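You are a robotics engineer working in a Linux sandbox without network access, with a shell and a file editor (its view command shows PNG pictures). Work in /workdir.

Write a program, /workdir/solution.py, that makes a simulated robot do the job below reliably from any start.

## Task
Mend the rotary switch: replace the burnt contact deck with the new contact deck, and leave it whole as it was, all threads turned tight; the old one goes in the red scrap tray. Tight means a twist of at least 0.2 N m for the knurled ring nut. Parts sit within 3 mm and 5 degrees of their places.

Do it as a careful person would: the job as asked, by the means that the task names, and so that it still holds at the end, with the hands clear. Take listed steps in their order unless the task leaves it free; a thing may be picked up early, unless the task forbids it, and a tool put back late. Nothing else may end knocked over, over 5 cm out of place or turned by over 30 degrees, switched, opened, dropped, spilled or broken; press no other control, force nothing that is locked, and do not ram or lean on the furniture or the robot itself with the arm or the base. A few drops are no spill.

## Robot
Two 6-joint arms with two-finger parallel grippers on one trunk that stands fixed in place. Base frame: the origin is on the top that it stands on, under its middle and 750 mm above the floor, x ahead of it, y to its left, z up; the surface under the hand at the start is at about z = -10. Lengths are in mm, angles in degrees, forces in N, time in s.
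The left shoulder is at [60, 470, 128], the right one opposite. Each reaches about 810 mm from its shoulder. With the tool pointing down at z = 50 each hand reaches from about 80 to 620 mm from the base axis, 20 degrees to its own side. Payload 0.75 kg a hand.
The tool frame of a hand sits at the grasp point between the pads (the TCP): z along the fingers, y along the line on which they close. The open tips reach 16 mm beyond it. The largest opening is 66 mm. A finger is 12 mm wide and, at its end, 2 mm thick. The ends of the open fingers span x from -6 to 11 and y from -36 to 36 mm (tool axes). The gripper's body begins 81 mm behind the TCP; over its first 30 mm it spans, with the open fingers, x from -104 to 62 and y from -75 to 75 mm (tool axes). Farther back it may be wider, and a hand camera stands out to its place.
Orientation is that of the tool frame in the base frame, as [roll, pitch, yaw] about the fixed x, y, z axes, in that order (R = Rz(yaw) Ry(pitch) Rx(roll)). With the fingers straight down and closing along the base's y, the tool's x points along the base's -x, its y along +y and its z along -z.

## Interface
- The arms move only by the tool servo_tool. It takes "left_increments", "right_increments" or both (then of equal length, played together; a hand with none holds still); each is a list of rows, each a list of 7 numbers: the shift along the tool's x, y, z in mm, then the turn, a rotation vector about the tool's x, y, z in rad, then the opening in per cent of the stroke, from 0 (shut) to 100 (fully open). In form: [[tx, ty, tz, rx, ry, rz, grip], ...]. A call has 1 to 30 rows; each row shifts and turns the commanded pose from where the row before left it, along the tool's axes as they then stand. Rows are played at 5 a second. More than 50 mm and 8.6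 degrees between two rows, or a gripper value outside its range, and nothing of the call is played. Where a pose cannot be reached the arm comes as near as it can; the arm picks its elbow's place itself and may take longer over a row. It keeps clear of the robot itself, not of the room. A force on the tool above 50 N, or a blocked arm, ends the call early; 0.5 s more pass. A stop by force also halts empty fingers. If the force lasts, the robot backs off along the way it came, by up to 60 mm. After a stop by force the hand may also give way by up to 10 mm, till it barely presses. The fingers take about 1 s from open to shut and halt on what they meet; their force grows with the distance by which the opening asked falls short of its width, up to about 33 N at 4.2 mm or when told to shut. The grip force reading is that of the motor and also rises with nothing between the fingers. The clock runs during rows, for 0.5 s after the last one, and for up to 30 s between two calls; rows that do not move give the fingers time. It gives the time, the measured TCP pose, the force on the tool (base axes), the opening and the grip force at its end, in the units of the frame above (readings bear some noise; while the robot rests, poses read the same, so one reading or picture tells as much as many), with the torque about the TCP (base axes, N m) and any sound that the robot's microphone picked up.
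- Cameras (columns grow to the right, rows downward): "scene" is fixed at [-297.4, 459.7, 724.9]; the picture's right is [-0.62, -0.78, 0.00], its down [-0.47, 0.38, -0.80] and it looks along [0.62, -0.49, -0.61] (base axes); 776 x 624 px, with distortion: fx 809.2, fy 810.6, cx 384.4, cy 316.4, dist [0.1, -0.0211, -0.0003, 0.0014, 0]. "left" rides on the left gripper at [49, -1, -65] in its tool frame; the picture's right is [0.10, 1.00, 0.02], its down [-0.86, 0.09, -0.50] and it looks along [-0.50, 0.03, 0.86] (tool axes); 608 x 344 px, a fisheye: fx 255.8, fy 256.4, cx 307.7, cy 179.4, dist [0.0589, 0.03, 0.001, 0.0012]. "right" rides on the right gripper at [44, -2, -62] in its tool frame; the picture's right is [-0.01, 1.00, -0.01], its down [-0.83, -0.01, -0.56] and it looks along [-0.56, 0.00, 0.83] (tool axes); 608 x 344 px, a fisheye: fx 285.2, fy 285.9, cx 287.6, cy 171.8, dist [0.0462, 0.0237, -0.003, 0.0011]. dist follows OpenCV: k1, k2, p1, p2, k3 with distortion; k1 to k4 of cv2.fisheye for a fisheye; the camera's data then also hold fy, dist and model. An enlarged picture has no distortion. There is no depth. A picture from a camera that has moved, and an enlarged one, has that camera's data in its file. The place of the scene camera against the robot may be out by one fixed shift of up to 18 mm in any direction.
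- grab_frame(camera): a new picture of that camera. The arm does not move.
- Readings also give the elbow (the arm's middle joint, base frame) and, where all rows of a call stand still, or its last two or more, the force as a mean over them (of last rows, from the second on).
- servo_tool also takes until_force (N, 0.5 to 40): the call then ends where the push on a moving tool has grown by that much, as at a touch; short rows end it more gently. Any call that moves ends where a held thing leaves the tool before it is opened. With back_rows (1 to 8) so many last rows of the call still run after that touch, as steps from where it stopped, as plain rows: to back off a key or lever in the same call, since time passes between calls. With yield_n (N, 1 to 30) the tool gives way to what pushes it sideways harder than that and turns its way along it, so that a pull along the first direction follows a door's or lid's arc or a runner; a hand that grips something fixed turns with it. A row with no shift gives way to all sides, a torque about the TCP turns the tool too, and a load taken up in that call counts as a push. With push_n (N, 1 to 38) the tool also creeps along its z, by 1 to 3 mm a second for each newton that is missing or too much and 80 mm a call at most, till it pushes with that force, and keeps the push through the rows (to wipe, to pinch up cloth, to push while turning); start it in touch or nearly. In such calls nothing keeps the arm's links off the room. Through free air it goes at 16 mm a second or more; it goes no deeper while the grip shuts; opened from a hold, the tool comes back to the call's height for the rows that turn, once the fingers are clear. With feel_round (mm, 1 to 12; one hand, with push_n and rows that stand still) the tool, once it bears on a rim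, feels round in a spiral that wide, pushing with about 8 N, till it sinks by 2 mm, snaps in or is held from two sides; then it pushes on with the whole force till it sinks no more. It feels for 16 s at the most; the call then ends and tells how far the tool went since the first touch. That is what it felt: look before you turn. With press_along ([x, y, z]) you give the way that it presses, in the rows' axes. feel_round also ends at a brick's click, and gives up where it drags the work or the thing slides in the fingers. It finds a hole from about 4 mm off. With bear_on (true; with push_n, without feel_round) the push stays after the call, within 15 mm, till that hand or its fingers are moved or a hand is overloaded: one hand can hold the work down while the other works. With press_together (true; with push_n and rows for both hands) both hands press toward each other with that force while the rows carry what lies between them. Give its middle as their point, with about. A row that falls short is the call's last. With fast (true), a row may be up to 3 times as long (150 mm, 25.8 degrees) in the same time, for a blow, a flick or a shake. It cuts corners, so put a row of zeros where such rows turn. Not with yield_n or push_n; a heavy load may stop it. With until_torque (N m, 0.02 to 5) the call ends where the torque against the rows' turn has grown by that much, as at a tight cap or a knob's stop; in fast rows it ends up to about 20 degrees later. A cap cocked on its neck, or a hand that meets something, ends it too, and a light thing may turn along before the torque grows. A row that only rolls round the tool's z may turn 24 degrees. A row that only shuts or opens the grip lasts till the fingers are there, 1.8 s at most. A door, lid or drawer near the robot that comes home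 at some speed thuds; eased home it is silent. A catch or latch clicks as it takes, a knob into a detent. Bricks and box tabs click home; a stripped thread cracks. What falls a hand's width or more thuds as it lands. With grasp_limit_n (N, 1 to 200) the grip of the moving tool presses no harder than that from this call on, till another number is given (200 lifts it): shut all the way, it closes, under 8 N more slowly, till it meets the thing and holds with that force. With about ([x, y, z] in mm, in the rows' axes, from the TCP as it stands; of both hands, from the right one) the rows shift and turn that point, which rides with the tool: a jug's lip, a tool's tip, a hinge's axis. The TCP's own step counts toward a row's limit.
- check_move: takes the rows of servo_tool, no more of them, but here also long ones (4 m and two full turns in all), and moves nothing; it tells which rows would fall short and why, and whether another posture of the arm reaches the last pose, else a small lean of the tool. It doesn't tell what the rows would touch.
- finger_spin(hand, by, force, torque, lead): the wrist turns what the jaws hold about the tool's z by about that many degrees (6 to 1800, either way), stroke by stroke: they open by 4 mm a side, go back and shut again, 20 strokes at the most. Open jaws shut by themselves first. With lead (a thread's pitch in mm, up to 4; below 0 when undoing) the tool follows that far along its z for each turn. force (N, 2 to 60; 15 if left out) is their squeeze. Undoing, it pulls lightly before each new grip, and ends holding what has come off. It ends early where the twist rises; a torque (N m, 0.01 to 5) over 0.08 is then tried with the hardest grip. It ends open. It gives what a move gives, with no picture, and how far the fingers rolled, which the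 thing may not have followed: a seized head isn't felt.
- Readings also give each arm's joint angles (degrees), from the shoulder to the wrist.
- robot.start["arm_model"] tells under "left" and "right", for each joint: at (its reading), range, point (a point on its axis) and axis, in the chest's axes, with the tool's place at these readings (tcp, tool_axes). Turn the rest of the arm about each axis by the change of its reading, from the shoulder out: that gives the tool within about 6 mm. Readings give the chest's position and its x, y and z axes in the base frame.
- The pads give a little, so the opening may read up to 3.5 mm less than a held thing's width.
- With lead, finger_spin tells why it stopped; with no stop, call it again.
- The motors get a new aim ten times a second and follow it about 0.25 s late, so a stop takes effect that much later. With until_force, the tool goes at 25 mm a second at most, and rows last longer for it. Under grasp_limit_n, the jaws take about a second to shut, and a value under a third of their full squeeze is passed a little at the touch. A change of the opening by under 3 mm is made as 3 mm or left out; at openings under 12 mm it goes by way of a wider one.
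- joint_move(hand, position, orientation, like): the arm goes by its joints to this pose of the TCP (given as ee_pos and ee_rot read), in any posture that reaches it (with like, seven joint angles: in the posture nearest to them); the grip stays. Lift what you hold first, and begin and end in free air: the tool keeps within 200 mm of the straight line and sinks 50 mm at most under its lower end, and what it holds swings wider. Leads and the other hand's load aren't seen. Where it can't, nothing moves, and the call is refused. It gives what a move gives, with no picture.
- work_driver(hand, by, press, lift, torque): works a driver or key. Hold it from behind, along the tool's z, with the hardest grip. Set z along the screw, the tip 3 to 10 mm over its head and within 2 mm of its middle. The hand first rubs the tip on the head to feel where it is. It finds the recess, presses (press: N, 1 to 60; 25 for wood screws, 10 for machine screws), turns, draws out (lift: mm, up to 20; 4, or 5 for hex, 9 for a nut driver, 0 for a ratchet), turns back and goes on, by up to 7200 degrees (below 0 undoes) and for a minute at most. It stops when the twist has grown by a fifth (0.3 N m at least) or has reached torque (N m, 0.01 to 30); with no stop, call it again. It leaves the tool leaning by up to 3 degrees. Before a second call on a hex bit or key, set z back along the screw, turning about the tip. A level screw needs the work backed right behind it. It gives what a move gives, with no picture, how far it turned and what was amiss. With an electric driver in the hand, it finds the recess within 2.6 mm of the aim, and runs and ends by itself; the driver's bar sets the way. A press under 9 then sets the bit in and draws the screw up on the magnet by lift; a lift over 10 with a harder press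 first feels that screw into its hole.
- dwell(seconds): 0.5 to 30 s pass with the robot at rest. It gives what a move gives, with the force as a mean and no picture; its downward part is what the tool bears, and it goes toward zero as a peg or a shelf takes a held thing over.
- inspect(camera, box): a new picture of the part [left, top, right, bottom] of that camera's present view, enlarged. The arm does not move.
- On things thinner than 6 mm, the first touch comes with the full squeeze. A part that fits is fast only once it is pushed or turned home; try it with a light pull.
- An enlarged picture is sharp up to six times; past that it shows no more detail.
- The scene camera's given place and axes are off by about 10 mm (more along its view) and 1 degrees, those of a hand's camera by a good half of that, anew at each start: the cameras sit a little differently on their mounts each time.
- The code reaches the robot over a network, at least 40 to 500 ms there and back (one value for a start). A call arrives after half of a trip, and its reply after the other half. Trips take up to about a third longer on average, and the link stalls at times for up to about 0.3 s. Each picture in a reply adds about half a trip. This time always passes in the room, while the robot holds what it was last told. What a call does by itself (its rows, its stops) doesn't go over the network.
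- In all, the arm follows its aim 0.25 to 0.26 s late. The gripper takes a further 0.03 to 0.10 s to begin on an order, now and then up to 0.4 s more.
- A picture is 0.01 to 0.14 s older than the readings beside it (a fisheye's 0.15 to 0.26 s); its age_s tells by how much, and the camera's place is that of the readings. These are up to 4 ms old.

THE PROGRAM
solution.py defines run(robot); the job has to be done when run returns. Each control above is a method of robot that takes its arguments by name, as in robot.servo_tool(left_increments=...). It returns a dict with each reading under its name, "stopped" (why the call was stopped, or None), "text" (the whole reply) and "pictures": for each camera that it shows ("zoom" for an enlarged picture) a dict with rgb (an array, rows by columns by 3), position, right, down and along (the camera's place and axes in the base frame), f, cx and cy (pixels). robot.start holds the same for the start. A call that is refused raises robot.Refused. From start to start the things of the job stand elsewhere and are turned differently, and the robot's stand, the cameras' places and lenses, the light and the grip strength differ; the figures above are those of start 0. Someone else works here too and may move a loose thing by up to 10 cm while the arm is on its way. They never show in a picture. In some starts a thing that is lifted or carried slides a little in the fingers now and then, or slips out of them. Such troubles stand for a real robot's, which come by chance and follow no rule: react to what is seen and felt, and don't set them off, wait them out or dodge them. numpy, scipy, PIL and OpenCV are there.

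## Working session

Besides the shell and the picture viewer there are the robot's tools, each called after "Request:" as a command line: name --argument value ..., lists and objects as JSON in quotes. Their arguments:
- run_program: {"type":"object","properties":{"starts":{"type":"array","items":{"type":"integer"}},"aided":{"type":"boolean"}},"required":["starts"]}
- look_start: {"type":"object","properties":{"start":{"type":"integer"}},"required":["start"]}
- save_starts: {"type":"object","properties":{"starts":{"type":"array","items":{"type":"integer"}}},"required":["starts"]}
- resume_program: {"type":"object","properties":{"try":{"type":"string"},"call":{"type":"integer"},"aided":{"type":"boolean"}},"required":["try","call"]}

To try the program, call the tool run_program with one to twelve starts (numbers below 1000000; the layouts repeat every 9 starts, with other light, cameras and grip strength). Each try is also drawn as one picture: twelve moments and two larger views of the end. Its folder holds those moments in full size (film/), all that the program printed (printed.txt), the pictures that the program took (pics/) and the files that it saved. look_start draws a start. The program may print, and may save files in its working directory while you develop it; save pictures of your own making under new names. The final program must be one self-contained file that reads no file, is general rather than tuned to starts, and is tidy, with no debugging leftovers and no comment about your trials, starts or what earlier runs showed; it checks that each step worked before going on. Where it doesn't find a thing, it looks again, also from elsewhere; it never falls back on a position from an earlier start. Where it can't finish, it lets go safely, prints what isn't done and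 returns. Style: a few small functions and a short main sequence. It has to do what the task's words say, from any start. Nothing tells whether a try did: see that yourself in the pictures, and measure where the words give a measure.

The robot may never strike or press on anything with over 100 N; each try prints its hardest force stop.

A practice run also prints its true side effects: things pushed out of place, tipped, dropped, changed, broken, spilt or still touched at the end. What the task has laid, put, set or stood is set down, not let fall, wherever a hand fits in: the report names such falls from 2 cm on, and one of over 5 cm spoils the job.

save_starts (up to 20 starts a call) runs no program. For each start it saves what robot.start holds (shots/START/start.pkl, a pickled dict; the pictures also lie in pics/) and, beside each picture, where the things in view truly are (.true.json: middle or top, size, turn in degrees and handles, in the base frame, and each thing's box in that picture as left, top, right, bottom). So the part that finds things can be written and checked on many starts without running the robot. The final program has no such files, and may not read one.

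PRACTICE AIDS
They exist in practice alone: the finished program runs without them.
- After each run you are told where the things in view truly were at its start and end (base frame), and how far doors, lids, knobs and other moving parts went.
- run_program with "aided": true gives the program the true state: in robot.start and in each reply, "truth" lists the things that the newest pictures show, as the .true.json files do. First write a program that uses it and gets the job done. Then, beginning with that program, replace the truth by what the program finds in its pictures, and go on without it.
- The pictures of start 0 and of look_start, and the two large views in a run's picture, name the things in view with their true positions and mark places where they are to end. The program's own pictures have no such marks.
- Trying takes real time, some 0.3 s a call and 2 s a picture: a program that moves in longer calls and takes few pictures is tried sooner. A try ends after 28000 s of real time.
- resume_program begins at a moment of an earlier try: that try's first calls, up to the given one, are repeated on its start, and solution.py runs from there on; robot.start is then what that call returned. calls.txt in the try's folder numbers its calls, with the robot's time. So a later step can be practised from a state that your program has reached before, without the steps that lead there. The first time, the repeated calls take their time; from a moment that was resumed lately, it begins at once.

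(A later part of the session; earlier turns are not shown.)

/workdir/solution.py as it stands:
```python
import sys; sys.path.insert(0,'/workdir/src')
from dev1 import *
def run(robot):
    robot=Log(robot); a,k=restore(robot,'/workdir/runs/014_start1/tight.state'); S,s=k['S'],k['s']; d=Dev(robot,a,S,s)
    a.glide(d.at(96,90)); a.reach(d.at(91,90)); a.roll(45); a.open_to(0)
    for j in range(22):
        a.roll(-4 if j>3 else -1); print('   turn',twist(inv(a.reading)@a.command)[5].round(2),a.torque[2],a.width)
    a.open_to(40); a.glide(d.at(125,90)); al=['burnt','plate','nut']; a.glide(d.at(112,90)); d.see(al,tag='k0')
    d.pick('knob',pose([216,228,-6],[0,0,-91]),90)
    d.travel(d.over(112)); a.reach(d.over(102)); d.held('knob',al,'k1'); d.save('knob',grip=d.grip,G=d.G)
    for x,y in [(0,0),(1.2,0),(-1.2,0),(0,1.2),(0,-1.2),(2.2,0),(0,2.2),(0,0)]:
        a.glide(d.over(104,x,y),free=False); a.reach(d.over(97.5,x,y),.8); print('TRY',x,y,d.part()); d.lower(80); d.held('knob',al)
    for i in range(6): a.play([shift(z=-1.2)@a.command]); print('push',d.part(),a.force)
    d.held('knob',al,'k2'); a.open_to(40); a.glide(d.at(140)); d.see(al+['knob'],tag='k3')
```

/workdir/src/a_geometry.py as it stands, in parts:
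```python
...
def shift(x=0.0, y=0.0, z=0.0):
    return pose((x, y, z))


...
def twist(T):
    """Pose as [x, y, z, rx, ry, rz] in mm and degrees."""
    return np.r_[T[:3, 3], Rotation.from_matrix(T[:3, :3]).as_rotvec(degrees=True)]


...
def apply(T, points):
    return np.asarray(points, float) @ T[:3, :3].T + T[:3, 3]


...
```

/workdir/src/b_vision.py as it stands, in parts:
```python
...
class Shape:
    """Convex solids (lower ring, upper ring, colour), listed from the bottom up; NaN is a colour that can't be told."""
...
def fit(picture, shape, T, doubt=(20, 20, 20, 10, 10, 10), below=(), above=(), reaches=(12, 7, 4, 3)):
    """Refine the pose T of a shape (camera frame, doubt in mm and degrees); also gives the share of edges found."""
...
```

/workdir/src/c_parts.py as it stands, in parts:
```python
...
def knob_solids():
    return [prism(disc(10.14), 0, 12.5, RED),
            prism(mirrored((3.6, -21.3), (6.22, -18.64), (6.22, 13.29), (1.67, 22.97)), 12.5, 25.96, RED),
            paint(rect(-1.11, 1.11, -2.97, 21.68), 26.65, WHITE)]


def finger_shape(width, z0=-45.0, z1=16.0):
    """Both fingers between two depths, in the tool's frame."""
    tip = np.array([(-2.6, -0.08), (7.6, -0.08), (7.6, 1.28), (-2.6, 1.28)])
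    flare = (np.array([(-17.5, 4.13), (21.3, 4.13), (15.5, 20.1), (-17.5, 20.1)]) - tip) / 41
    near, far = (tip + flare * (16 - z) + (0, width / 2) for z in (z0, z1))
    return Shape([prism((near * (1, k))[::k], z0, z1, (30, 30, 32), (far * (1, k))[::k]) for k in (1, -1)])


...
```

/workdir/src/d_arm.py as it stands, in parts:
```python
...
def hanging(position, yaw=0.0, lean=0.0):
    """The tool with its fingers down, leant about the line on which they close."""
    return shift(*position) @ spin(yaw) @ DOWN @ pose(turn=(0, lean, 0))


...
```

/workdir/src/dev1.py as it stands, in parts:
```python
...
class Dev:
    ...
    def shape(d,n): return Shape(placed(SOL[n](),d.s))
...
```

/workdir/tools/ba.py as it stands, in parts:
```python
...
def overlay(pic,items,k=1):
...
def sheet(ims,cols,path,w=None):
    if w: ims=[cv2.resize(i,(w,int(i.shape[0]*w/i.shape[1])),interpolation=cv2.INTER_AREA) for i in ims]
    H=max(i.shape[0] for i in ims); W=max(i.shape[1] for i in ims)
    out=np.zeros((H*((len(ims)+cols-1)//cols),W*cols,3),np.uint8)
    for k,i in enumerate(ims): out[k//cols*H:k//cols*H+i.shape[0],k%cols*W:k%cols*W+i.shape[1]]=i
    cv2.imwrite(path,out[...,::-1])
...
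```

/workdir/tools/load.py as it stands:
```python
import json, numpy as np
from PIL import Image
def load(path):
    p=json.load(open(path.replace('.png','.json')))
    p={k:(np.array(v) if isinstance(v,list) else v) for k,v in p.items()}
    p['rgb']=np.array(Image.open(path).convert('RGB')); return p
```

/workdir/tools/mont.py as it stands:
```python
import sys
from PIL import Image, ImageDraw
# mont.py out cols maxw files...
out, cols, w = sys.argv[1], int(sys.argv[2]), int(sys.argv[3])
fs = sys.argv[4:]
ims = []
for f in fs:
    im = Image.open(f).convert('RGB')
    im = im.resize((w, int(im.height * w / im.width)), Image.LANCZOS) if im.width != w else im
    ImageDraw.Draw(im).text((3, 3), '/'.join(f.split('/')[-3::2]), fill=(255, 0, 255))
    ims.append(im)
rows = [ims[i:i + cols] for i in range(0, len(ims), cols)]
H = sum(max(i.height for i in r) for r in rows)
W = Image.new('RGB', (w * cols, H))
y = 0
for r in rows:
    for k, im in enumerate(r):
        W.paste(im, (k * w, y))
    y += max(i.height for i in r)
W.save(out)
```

View /workdir/start0/pics/000_scene.png

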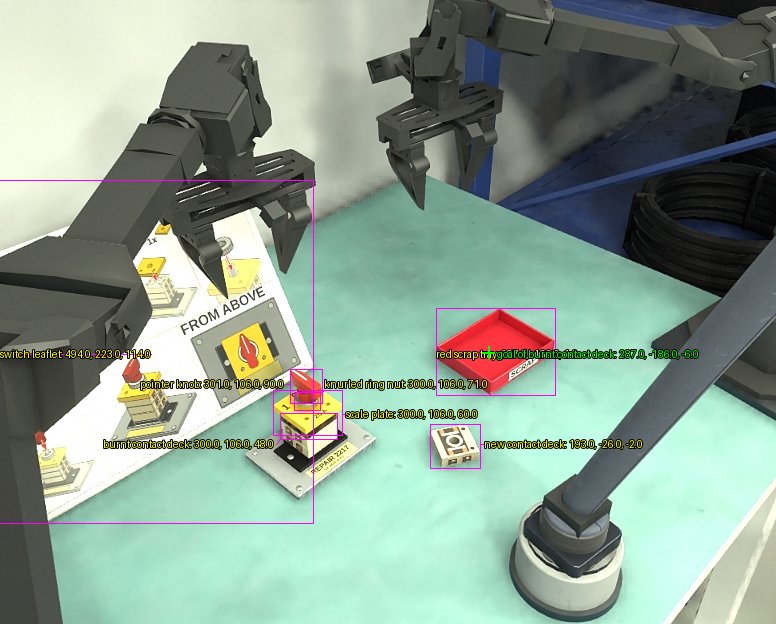

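```bash
cd /workdir && ls data/tear1 data/wide/1 runs/015_start1 runs/015_start1/pics shots/1 shots/1/pics | head -150; python tools/mont.py /tmp/m.png 4 480 $(for i in 0 2 3 5 6 8; do echo shots/$i/pics/000_left.png shots/$i/pics/000_right.png; done)
```

```text
data/tear1:
174_zoom.json
174_zoom.png
184_zoom.json
184_zoom.png
189_zoom.json
189_zoom.png
192_zoom.json
192_zoom.png
195_zoom.json
195_zoom.png
201_zoom.json
201_zoom.png
205_zoom.json
205_zoom.png
210_zoom.json
210_zoom.png
213_zoom.json
213_zoom.png
216_zoom.json
216_zoom.png
221_zoom.json
221_zoom.png
226_zoom.json
226_zoom.png
229_zoom.json
229_zoom.png
233_zoom.json
233_zoom.png
236_zoom.json
236_zoom.png
242_zoom.json
242_zoom.png
246_zoom.json
246_zoom.png
250_zoom.json
250_zoom.png
254_zoom.json
254_zoom.png
257_zoom.json
257_zoom.png
260_zoom.json
260_zoom.png
272_zoom.json
272_zoom.png
275_zoom.json
275_zoom.png
278_zoom.json
278_zoom.png
282_zoom.json
282_zoom.png
287_zoom.json
287_zoom.png
291_zoom.json
291_zoom.png
296_zoom.json
296_zoom.png
299_zoom.json
299_zoom.png
303_zoom.json
303_zoom.png
306_zoom.json
306_zoom.png
309_zoom.json
309_zoom.png
b0.pkl
b1.pkl
b2.pkl
b3.pkl
b4.pkl
b5.pkl
e0.pkl
e1.pkl
e2.pkl
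e3.pkl
e4.pkl
e5.pkl
k0.pkl
k1.pkl
k2.pkl
k3.pkl
n0.pkl
n1.pkl
n2.pkl
p0.pkl
p1.pkl
p2.pkl
p3.pkl
p4.pkl
p5.pkl

data/wide/1:
000_left.json
000_left.png
000_right.json
000_right.png
000_scene.json
000_scene.png
003_left.json
003_left.png
014_right.json
014_right.png
022_scene.json
022_scene.png
left.pkl
right.pkl

runs/015_start1:
calls.txt
film
film.png
k0.pkl
k1.pkl
k2.pkl
k3.pkl
knob.state
pics
printed.txt
solution.py

runs/015_start1/pics:
586_zoom.json
586_zoom.png
622_zoom.json
622_zoom.png
629_zoom.json
629_zoom.png
643_zoom.json
643_zoom.png
654_zoom.json
654_zoom.png
668_zoom.json
668_zoom.png
691_zoom.json
691_zoom.png
704_zoom.json
704_zoom.png
718_zoom.json
718_zoom.png
731_zoom.json
731_zoom.png
745_zoom.json
745_zoom.png
755_zoom.json
755_zoom.png
766_zoom.json
766_zoom.png
774_zoom.json
774_zoom.png
779_zoom.json
```

View /tmp/m.png

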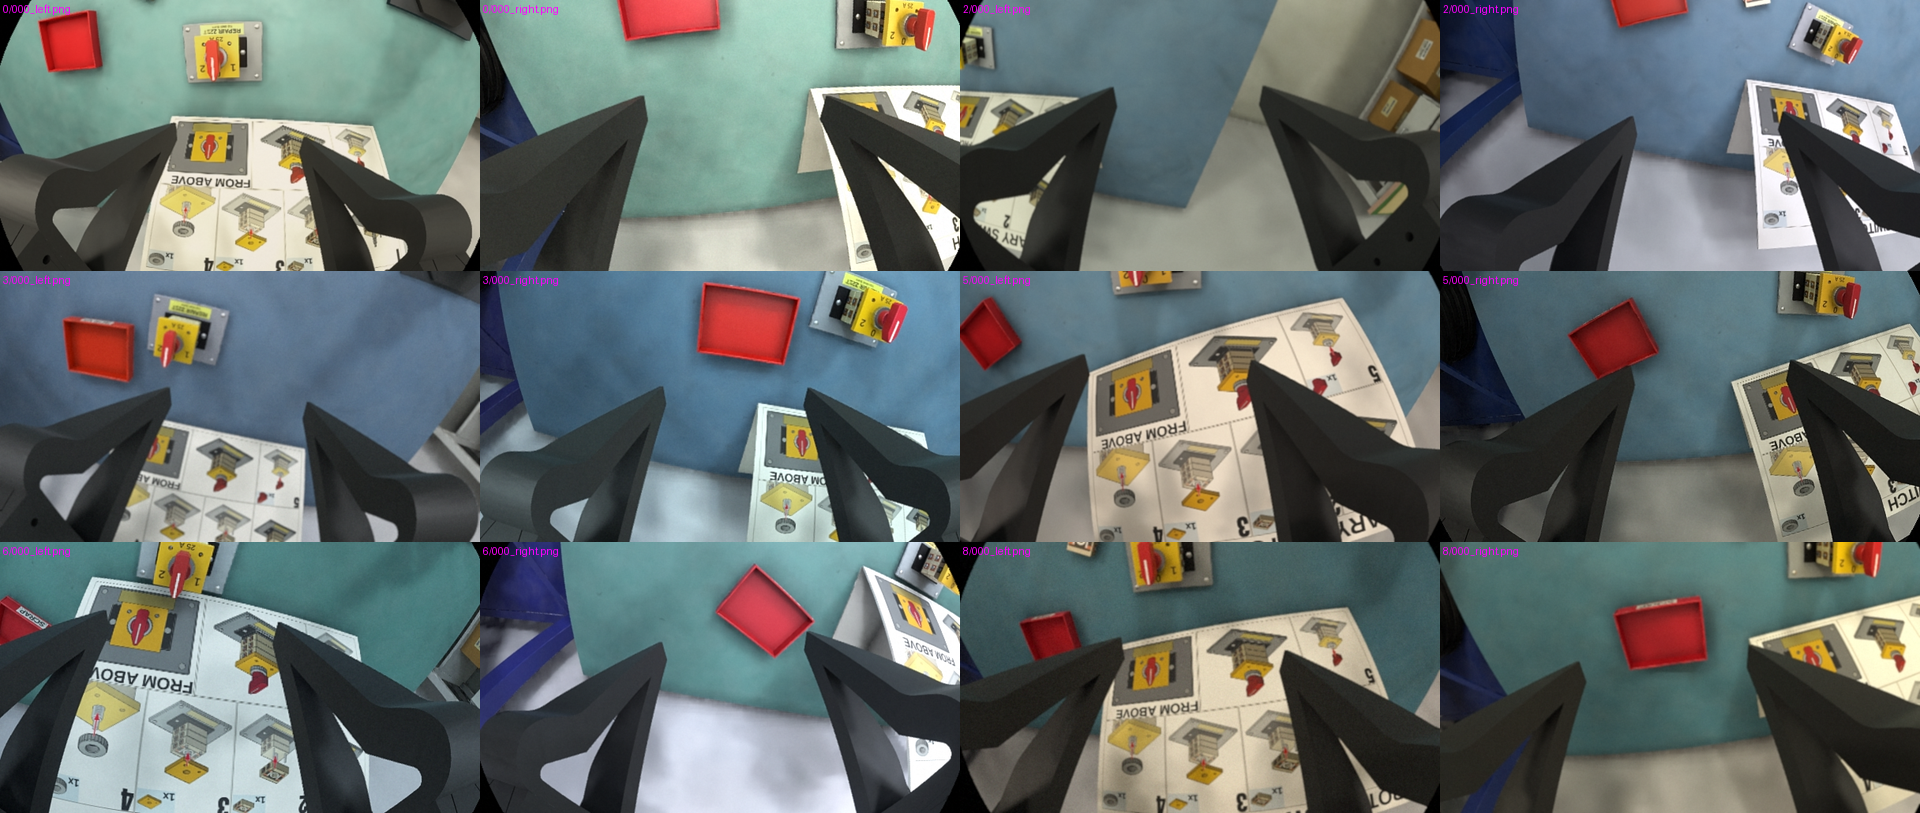

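```bash
cd /workdir && python tools/mont.py /tmp/m2.png 4 480 runs/015_start1/pics/{586,622,629,643,654,668,774,779}_zoom.png; ls runs/008_start1/pics | head -50
```

```text
000_left.json
000_left.png
000_right.json
000_right.png
000_scene.json
000_scene.png
006_zoom.json
006_zoom.png
009_zoom.json
009_zoom.png
014_zoom.json
014_zoom.png
021_zoom.json
021_zoom.png
029_zoom.json
029_zoom.png
038_zoom.json
038_zoom.png
049_zoom.json
049_zoom.png
054_zoom.json
054_zoom.png
059_zoom.json
059_zoom.png
068_zoom.json
068_zoom.png
080_zoom.json
080_zoom.png
084_zoom.json
084_zoom.png
```

View /tmp/m2.png

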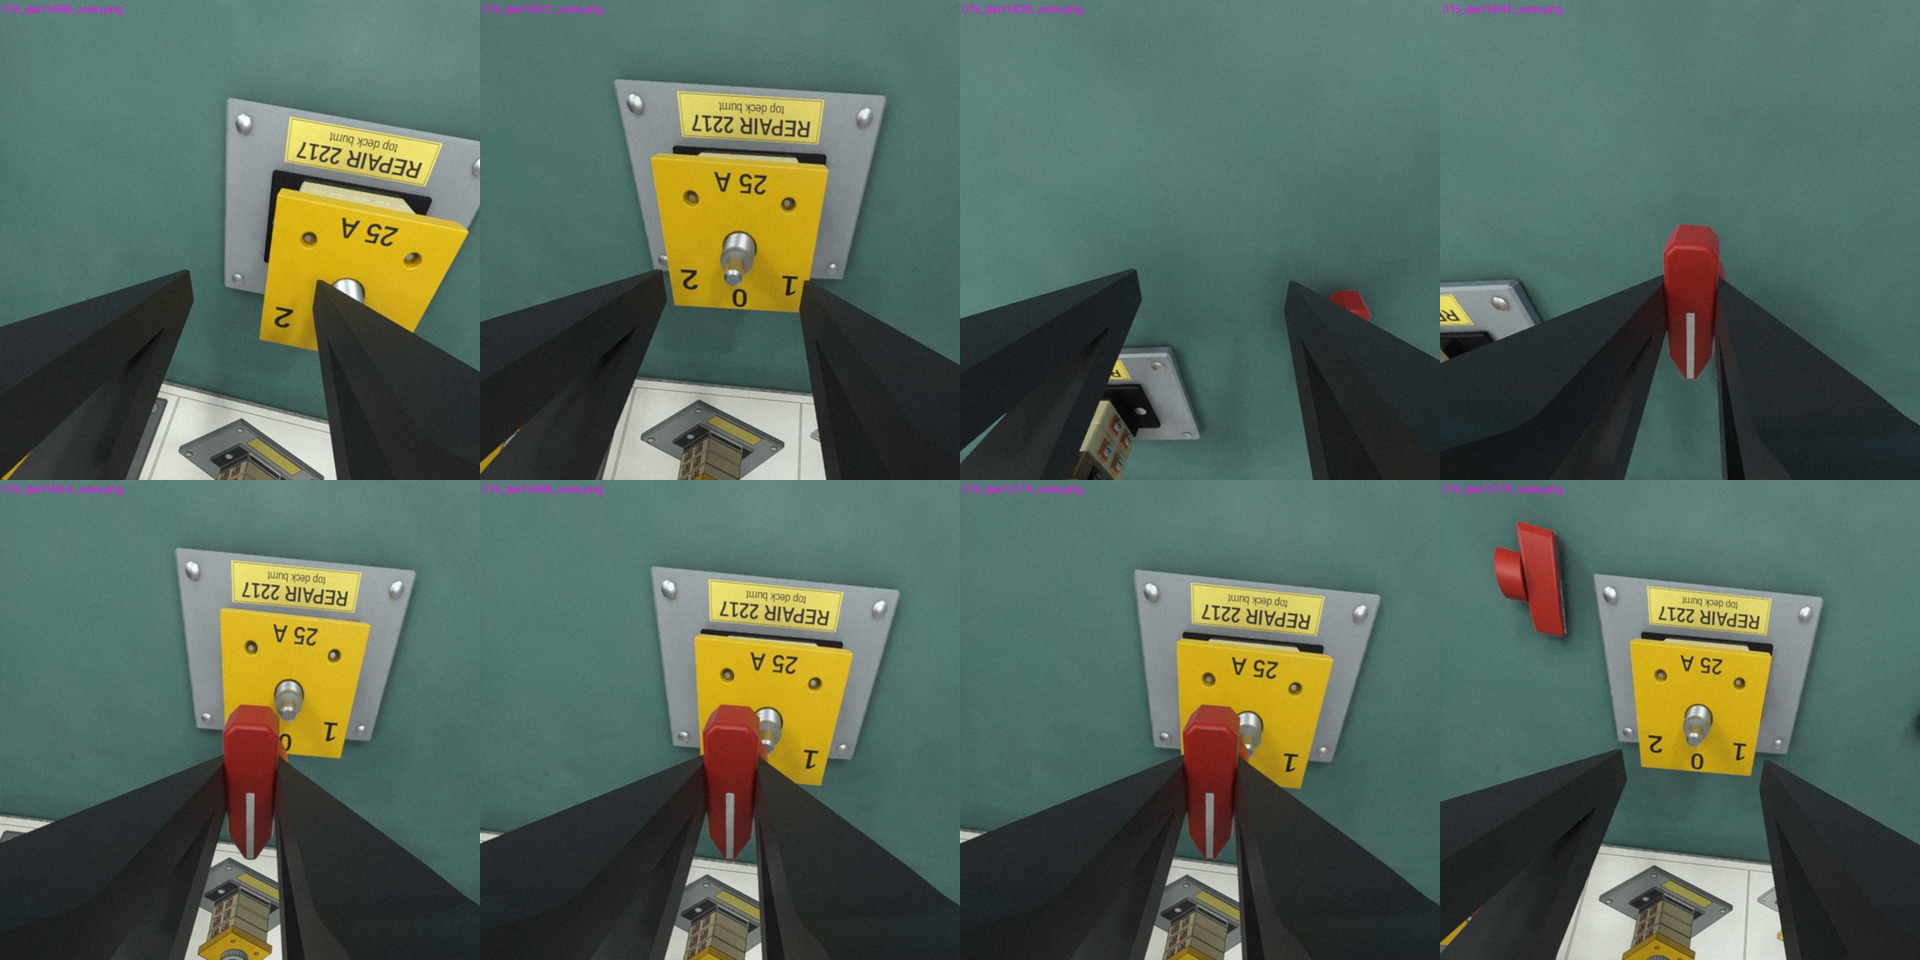

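```bash
cd /workdir && cat > /tmp/k.py <<'E'
import sys; sys.path[:0]=['/workdir/src','/workdir/tools']
from ba import *
from dev1 import *
ims=[]
for f in ['runs/015_start1/k1.pkl','runs/015_start1/k2.pkl']:
    d=pickle.load(open(f,'rb')); pic=d['pic']; M=inv(d['mount']); sh=Shape(knob_solids())
    G=hanging([0,0,30.5],90)@shift(x=-2); g0=inv(G)
    print('w',d['w'],twist(d['grip']@G))
    res=[]
    for dx in (-8,-4,0,4,8):
      for dz in (-4,0,4):
        g=shift(dx,0,dz)@g0; top=apply(g,sh.corners)[:,2].min(); ab=[(finger_shape(d['w'],-45,top),M)]
        T,q=fit(pic,sh,M@g,(3,3,3,1,1,2),above=ab,reaches=(14,10,6,4,3)); res.append((q,dx,dz,T)); print(dx,dz,round(q,2),twist(d['mount']@T@G))
    T=max(res)[3]
    ims.append(overlay(pic,[(sh,T),*ab],2))
sheet(ims,2,'/tmp/o.png')
E
python /tmp/k.py
```

```text
w 11.9 [ 1.51  7.21  2.02  0.03 -0.46 -0.25]
-8 -4 0.35 [-8.71  0.36 -1.47 -0.01  0.01 -0.33]
-8 0 0.43 [-7.79  0.07  0.94  0.13  0.   -0.23]
-8 4 0.81 [-3.51 -0.02  1.94 -0.04 -0.07  0.05]
-4 -4 0.63 [-2.66  0.23 -0.22  0.12  0.02  0.02]
-4 0 0.77 [-3.2   0.03  1.27  0.05  0.4  -0.07]
-4 4 0.83 [-3.36  0.    1.68  0.04  0.24  0.03]
0 -4 0.65 [-2.56  0.27 -0.48  0.14  0.1   0.06]
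0 0 0.79 [-3.13  0.05  1.12  0.05  0.48 -0.07]
0 4 0.34 [ 1.65 -0.19  3.94  0.05 -0.16  0.28]
4 -4 0.46 [ 3.38  0.76 -3.74 -0.   -0.17  0.62]
4 0 0.37 [ 2.89  0.31 -0.66  0.    0.11  0.22]
4 4 0.28 [ 4.1  -0.26  4.72  0.05 -0.04  0.31]
8 -4 0.3 [ 6.84  0.51 -2.28 -0.    0.06  0.28]
8 0 0.24 [ 8.31  0.23  1.48 -0.05 -0.07  0.84]
8 4 0.27 [ 6.92 -0.18  4.16 -0.24  0.03  0.42]
w 11.9 [ 0.49  7.21  0.81  0.04 -0.41  0.09]
-8 -4 0.34 [-8.86  0.2  -1.13 -0.04  0.01 -0.1 ]
-8 0 0.82 [-3.29 -0.1   1.51 -0.29  0.08  0.2 ]
-8 4 0.82 [-3.44 -0.12  1.81 -0.36 -0.19  0.27]
-4 -4 0.77 [-3.18 -0.07  1.22 -0.25  0.33  0.22]
-4 0 0.82 [-3.25 -0.09  1.4  -0.27  0.23  0.21]
-4 4 0.82 [-3.33 -0.1   1.6  -0.31  0.06  0.27]
0 -4 0.77 [-3.1  -0.05  1.06 -0.18  0.49  0.22]
0 0 0.8 [-3.2  -0.08  1.3  -0.19  0.34  0.19]
0 4 0.81 [-3.28 -0.09  1.5  -0.28  0.2   0.28]
4 -4 0.41 [ 4.16  0.68 -4.62  0.03 -0.08  0.18]
4 0 0.54 [ 1.83  0.33 -2.62  0.   -0.07 -0.21]
4 4 0.27 [ 5.12 -0.45  2.69 -0.02 -0.01 -0.91]
8 -4 0.29 [ 6.67  0.37 -2.74 -0.04  0.12 -0.02]
8 0 0.29 [ 7.37  0.   -0.32 -0.05  0.14 -0.36]
8 4 0.25 [ 9.87 -0.6   3.49 -0.05 -0.03 -0.99]
```

View /tmp/o.png

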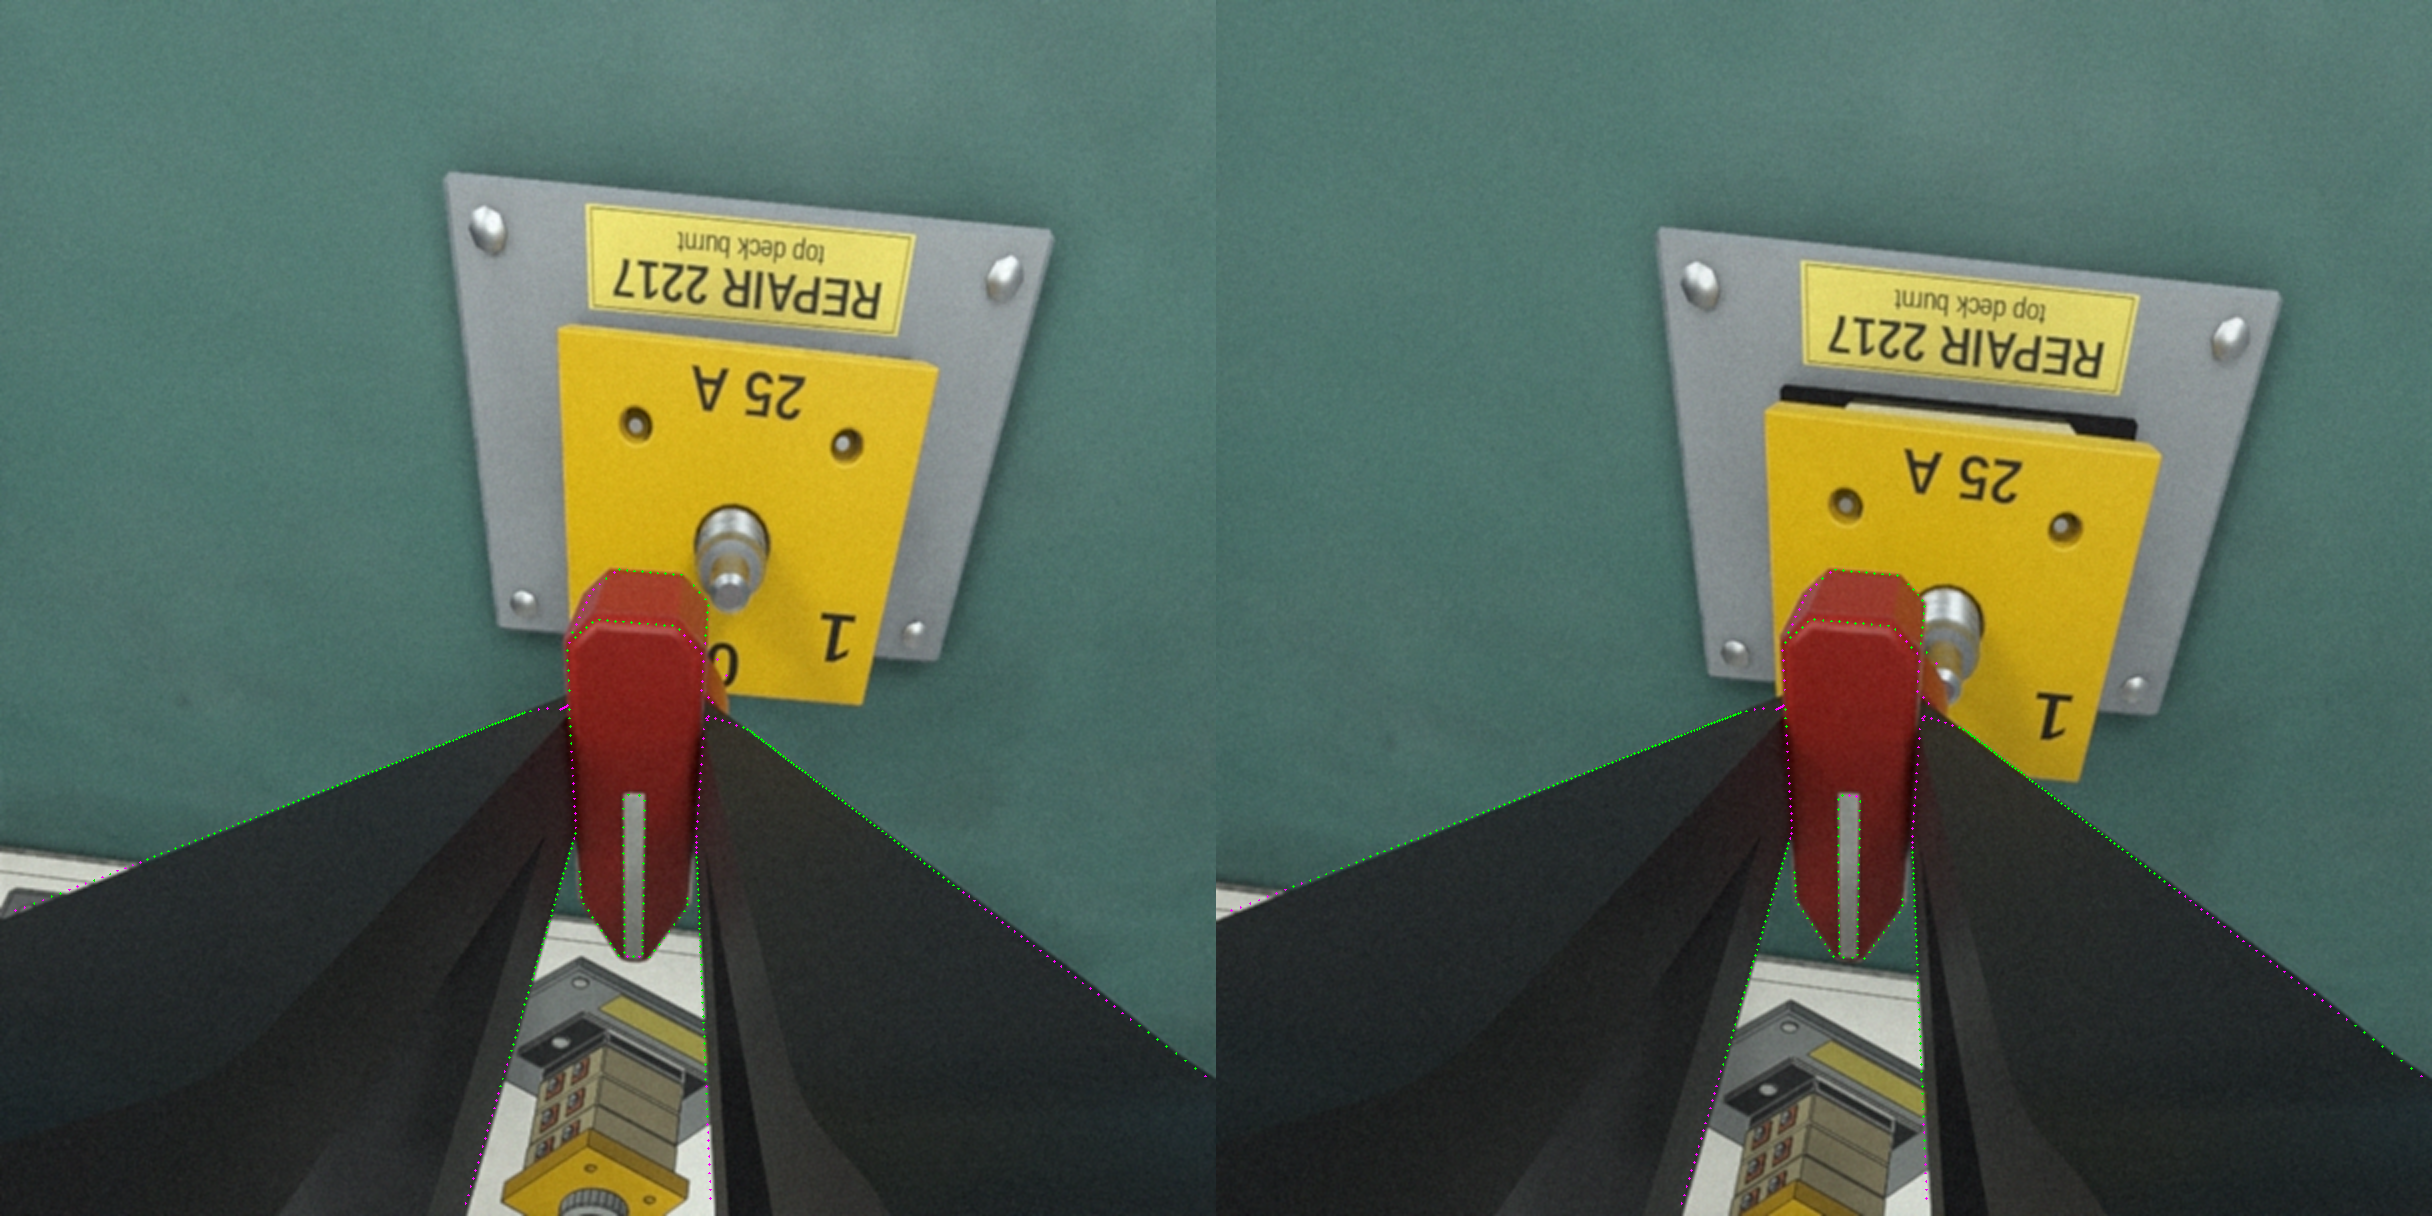

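```bash
cd /workdir && python tools/mont.py /tmp/m.png 4 480 $(for i in 0 2 3 4 5 6 7 8; do ls data/wide/$i/*_left.png | tail -1; ls data/wide/$i/*_right.png | tail -1; done); ls data/wide; sed -n 1,40p runs/00[3-6]_start0/solution.py | head -60
```

```text
0
1
2
3
4
5
6
7
8
import sys; sys.path.insert(0,'/workdir/src')
from dev0 import *
def run(robot):
    for side,k in (('left',1),('right',-1)):
        a=Arm(robot,side)
        a.move(pose([240,200*k,280],down(0,-20)),step=40); a.play([a.cmd]*3)
        X=inv(a.T)@campose(robot.grab_frame(camera=side)['pictures'][side]); out=[]
        for g in (100,55,20):
            a.play([a.cmd]*3,grip=g); out.append((a.w,X,robot.inspect(camera=side,box=[132,0,476,344])['pictures']['zoom']))
        pickle.dump(out,open(side+'.pkl','wb'))
    robot.grab_frame(camera='scene')
```

View /tmp/m.png

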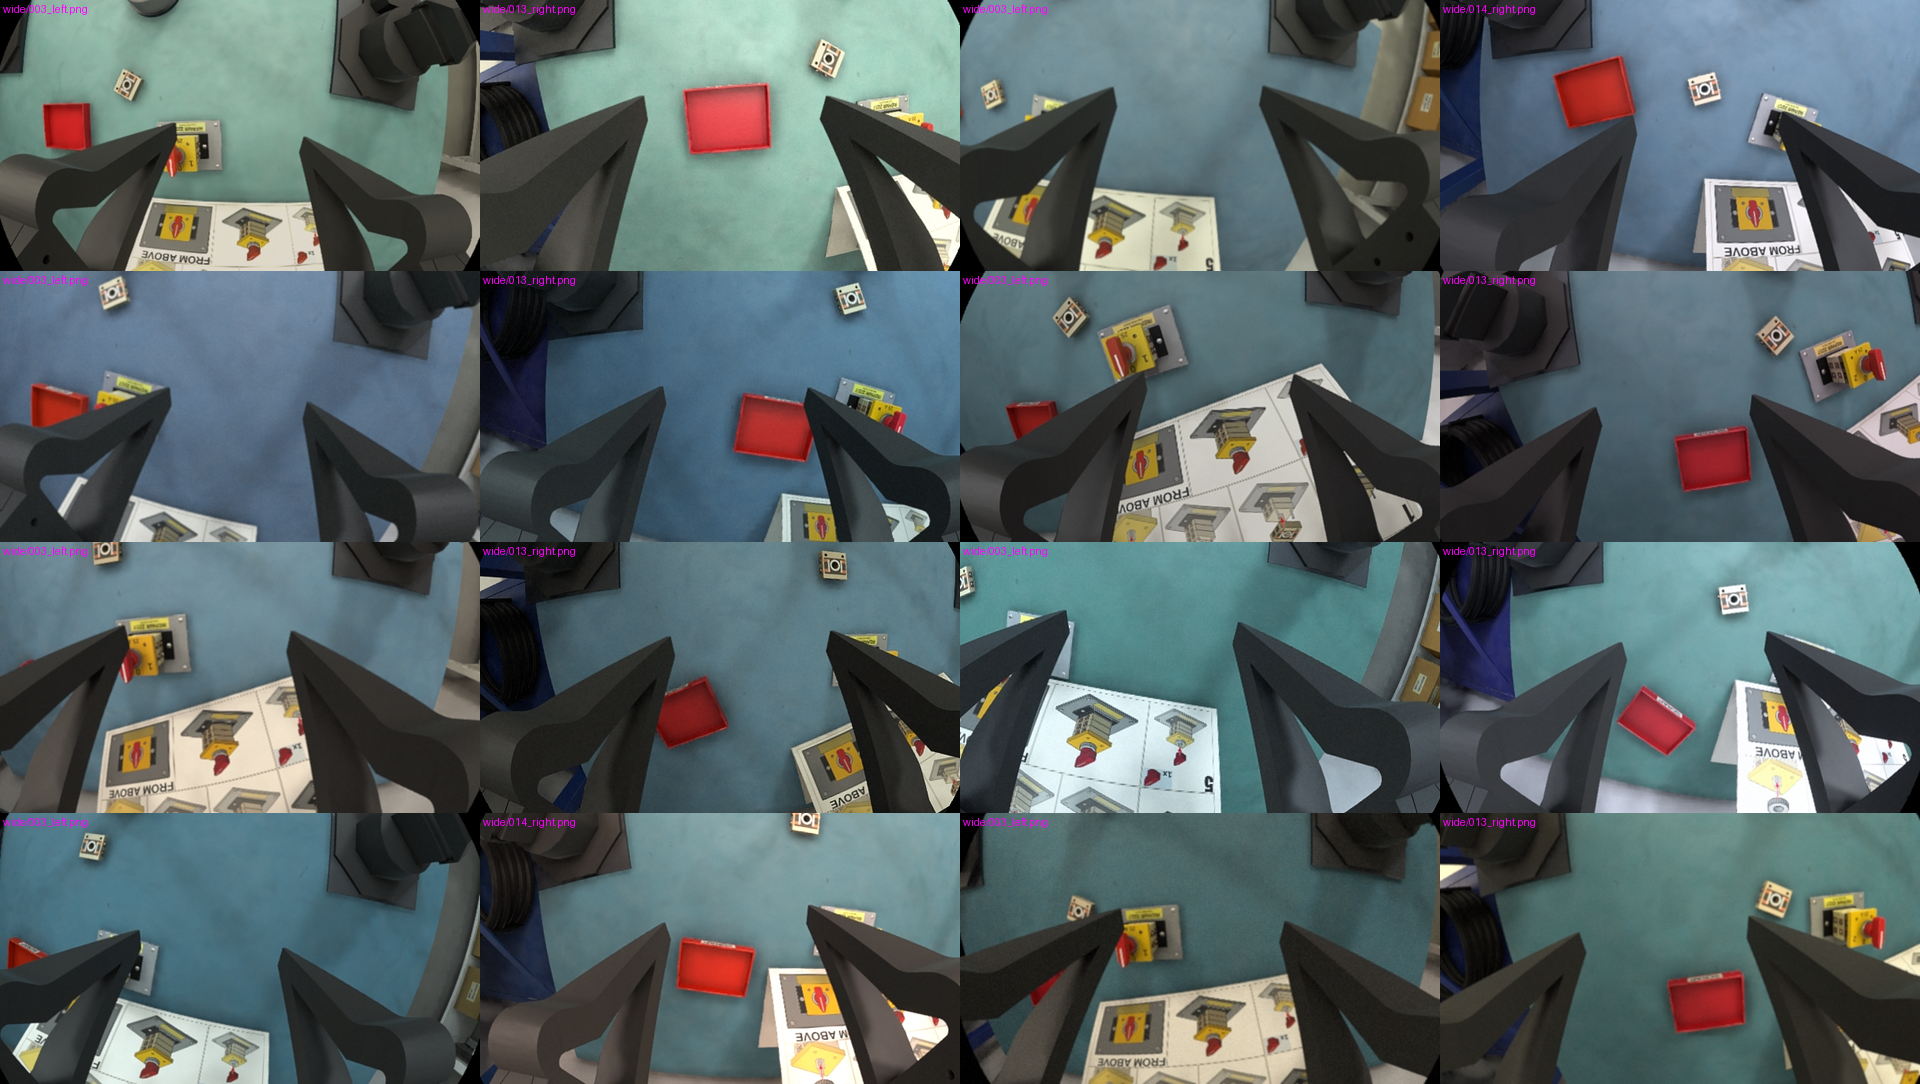

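```bash
cd /workdir && python tools/mont.py /tmp/m.png 5 388 $(for i in 1 2 3 4 5 6 7 8 9 10 11 12 13 14 15; do echo shots/$i/pics/000_scene.png; done); python - <<'E'
import pickle,numpy as np
np.set_printoptions(precision=2,suppress=True,linewidth=200)
for i in range(18):
    s=pickle.load(open(f'/workdir/shots/{i}/start.pkl','rb')); p=s['pictures']
    print(i,s['left_ee_pos'],s['right_ee_pos'],np.array(p['scene']['position']),p['scene']['f'],p['scene']['rgb'].shape[:2],p['left']['f'],p['right']['f'],p['left']['rgb'].shape[:2],np.array(p['left']['position'])-s['left_ee_pos'],np.array(p['left']['along']))
E
```

```text
0 [324.2, 143.2, 252.1] [333.5, -119.6, 252.1] [-297.4  459.7  724.9] 809.2 (624, 776) 255.8 285.2 (344, 608) [-47.8  -2.   66.2] [ 0.5   0.04 -0.87]
1 [315.3, 162.5, 252.7] [315.1, -162.3, 252.8] [  36.7 -204.   969.5] 773.0 (624, 776) 267.2 280.0 (344, 608) [-52.   -0.1  63.2] [ 0.6   0.04 -0.8 ]
2 [300.3, 470.3, 326.2] [302.5, -289.6, 346.9] [ -85.6  789.7 1139.6] 848.2 (624, 776) 271.2 275.6 (344, 608) [-44.7  -7.8  66.9] [ 0.59  0.1  -0.8 ]
3 [272.6, 99.2, 281.6] [324.7, -141.8, 256.6] [  72.9   35.7 1019. ] 522.5 (624, 776) 283.1 283.5 (344, 608) [-55.2  -1.   68. ] [ 0.54 -0.02 -0.84]
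4 [316.3, 160.4, 260.5] [334.4, -118.7, 259.6] [ -86.  -328.2 1279.9] 848.2 (624, 776) 276.4 277.7 (344, 608) [-52.5  -9.5  69. ] [ 0.64  0.03 -0.77]
5 [335.2, 116.9, 256.9] [324.6, -142.9, 281.5] [-412.9  520.3  324. ] 747.5 (624, 776) 278.7 280.8 (344, 608) [-49.1   2.7  65.5] [ 0.64  0.04 -0.77]
6 [288.8, 29.0, 253.7] [372.4, -322.6, 255.4] [-206.  -396.2  731.3] 848.2 (624, 776) 302.0 262.2 (344, 608) [-49.4  -0.6  67.5] [ 0.63  0.12 -0.77]
7 [338.4, 107.1, 256.3] [336.8, -248.8, 257.9] [-107.1  121.   945.5] 805.2 (624, 776) 281.2 273.6 (344, 608) [-48.7   1.5  68.8] [ 0.49  0.08 -0.87]
8 [322.7, 147.4, 252.7] [324.6, -142.8, 251.8] [-85.9 -30.4 620.1] 332.4 (624, 776) 267.7 287.4 (344, 608) [-45.7   0.4  66.6] [ 0.55 -0.02 -0.84]
9 [320.2, 152.6, 252.3] [331.0, -126.5, 252.2] [-132.  -384.7  846.9] 848.2 (624, 776) 276.9 291.4 (344, 608) [-50.9  -0.7  67.2] [ 0.62 -0.02 -0.78]
10 [322.5, 148.5, 252.4] [317.1, -158.4, 252.2] [-277.9  411.3  645.7] 847.0 (624, 776) 282.0 278.0 (344, 608) [-46.8  -3.8  66.4] [ 0.59  0.04 -0.81]
11 [395.9, 470.8, 249.1] [349.1, -328.0, 252.9] [ -71.3  213.7 1040.2] 572.9 (624, 776) 285.9 301.3 (344, 608) [-50.9  -6.7  65.3] [ 0.6   0.02 -0.8 ]
12 [271.2, 102.8, 280.2] [306.7, -176.8, 257.5] [ -57.1 -138.   965.4] 839.8 (624, 776) 275.1 283.7 (344, 608) [-49.9  -0.8  64.5] [ 0.62  0.11 -0.77]
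13 [316.0, 161.1, 260.3] [343.5, -89.8, 258.8] [-60.7  22.9 977.8] 831.5 (624, 776) 285.3 296.0 (344, 608) [-54.8  -3.4  68.9] [ 0.57  0.06 -0.82]
14 [320.3, 152.7, 257.3] [319.6, -154.5, 256.7] [-408.   261.9  690.9] 801.2 (624, 776) 296.2 272.2 (344, 608) [-48.3  -0.8  67.1] [ 0.56  0.05 -0.82]
15 [283.9, 60.6, 281.2] [342.0, -240.7, 255.5] [-41.8  11.9 940. ] 848.2 (624, 776) 279.1 260.8 (344, 608) [-44.3  -2.9  66.7] [ 0.6   0.05 -0.8 ]
16 [346.5, 76.2, 255.8] [345.3, -236.8, 257.5] [-55.5  22.9 971.4] 831.5 (624, 776) 273.8 277.7 (344, 608) [-52.6  -1.3  65.8] [ 0.51  0.08 -0.86]
17 [316.0, 160.8, 280.2] [326.7, -137.4, 251.5] [-53.6  82.5 921. ] 848.2 (624, 776) 286.5 284.6 (344, 608) [-48.7  -5.1  66.1] [ 0.6   0.07 -0.8 ]
```

View /tmp/m.png

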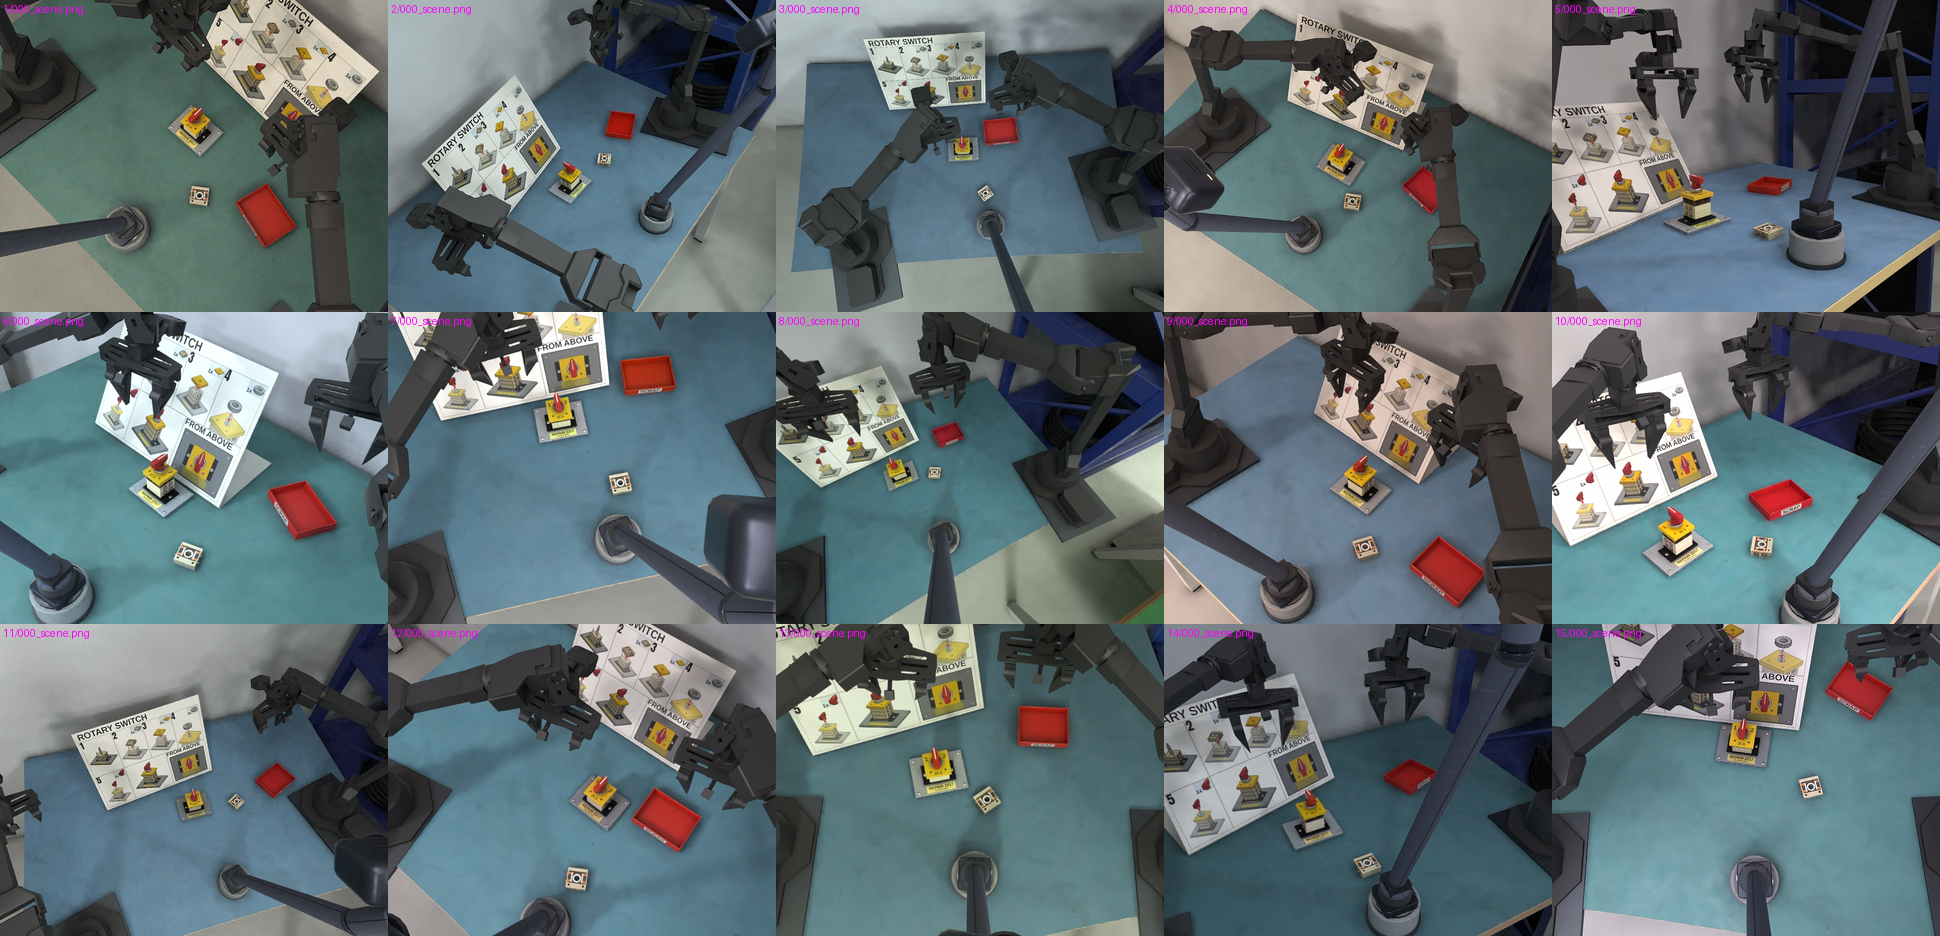

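Request:
save_starts --starts '[18,19,20,21,22,23,24,25,26,27,28,29,30,31,32,33,34,35,36,37]'

```text
shots/18: start.pkl, pics/000_scene.true.json, pics/000_right.true.json, pics/000_left.true.json
shots/19: start.pkl, pics/000_scene.true.json, pics/000_right.true.json, pics/000_left.true.json
shots/20: start.pkl, pics/000_scene.true.json, pics/000_right.true.json, pics/000_left.true.json
shots/21: start.pkl, pics/000_scene.true.json, pics/000_right.true.json, pics/000_left.true.json
shots/22: start.pkl, pics/000_scene.true.json, pics/000_right.true.json, pics/000_left.true.json
shots/23: start.pkl, pics/000_scene.true.json, pics/000_right.true.json, pics/000_left.true.json
shots/24: start.pkl, pics/000_scene.true.json, pics/000_right.true.json, pics/000_left.true.json
shots/25: start.pkl, pics/000_scene.true.json, pics/000_right.true.json, pics/000_left.true.json
shots/26: start.pkl, pics/000_scene.true.json, pics/000_right.true.json, pics/000_left.true.json
shots/27: start.pkl, pics/000_scene.true.json, pics/000_right.true.json, pics/000_left.true.json
shots/28: start.pkl, pics/000_scene.true.json, pics/000_right.true.json, pics/000_left.true.json
shots/29: start.pkl, pics/000_scene.true.json, pics/000_right.true.json, pics/000_left.true.json
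shots/30: start.pkl, pics/000_scene.true.json, pics/000_right.true.json, pics/000_left.true.json
shots/31: start.pkl, pics/000_scene.true.json, pics/000_right.true.json, pics/000_left.true.json
shots/32: start.pkl, pics/000_scene.true.json, pics/000_right.true.json, pics/000_left.true.json
shots/33: start.pkl, pics/000_scene.true.json, pics/000_right.true.json, pics/000_left.true.json
shots/34: start.pkl, pics/000_scene.true.json, pics/000_right.true.json, pics/000_left.true.json
shots/35: start.pkl, pics/000_scene.true.json, pics/000_right.true.json, pics/000_left.true.json
shots/36: start.pkl, pics/000_scene.true.json, pics/000_right.true.json, pics/000_left.true.json
shots/37: start.pkl, pics/000_scene.true.json, pics/000_right.true.json, pics/000_left.true.json
```

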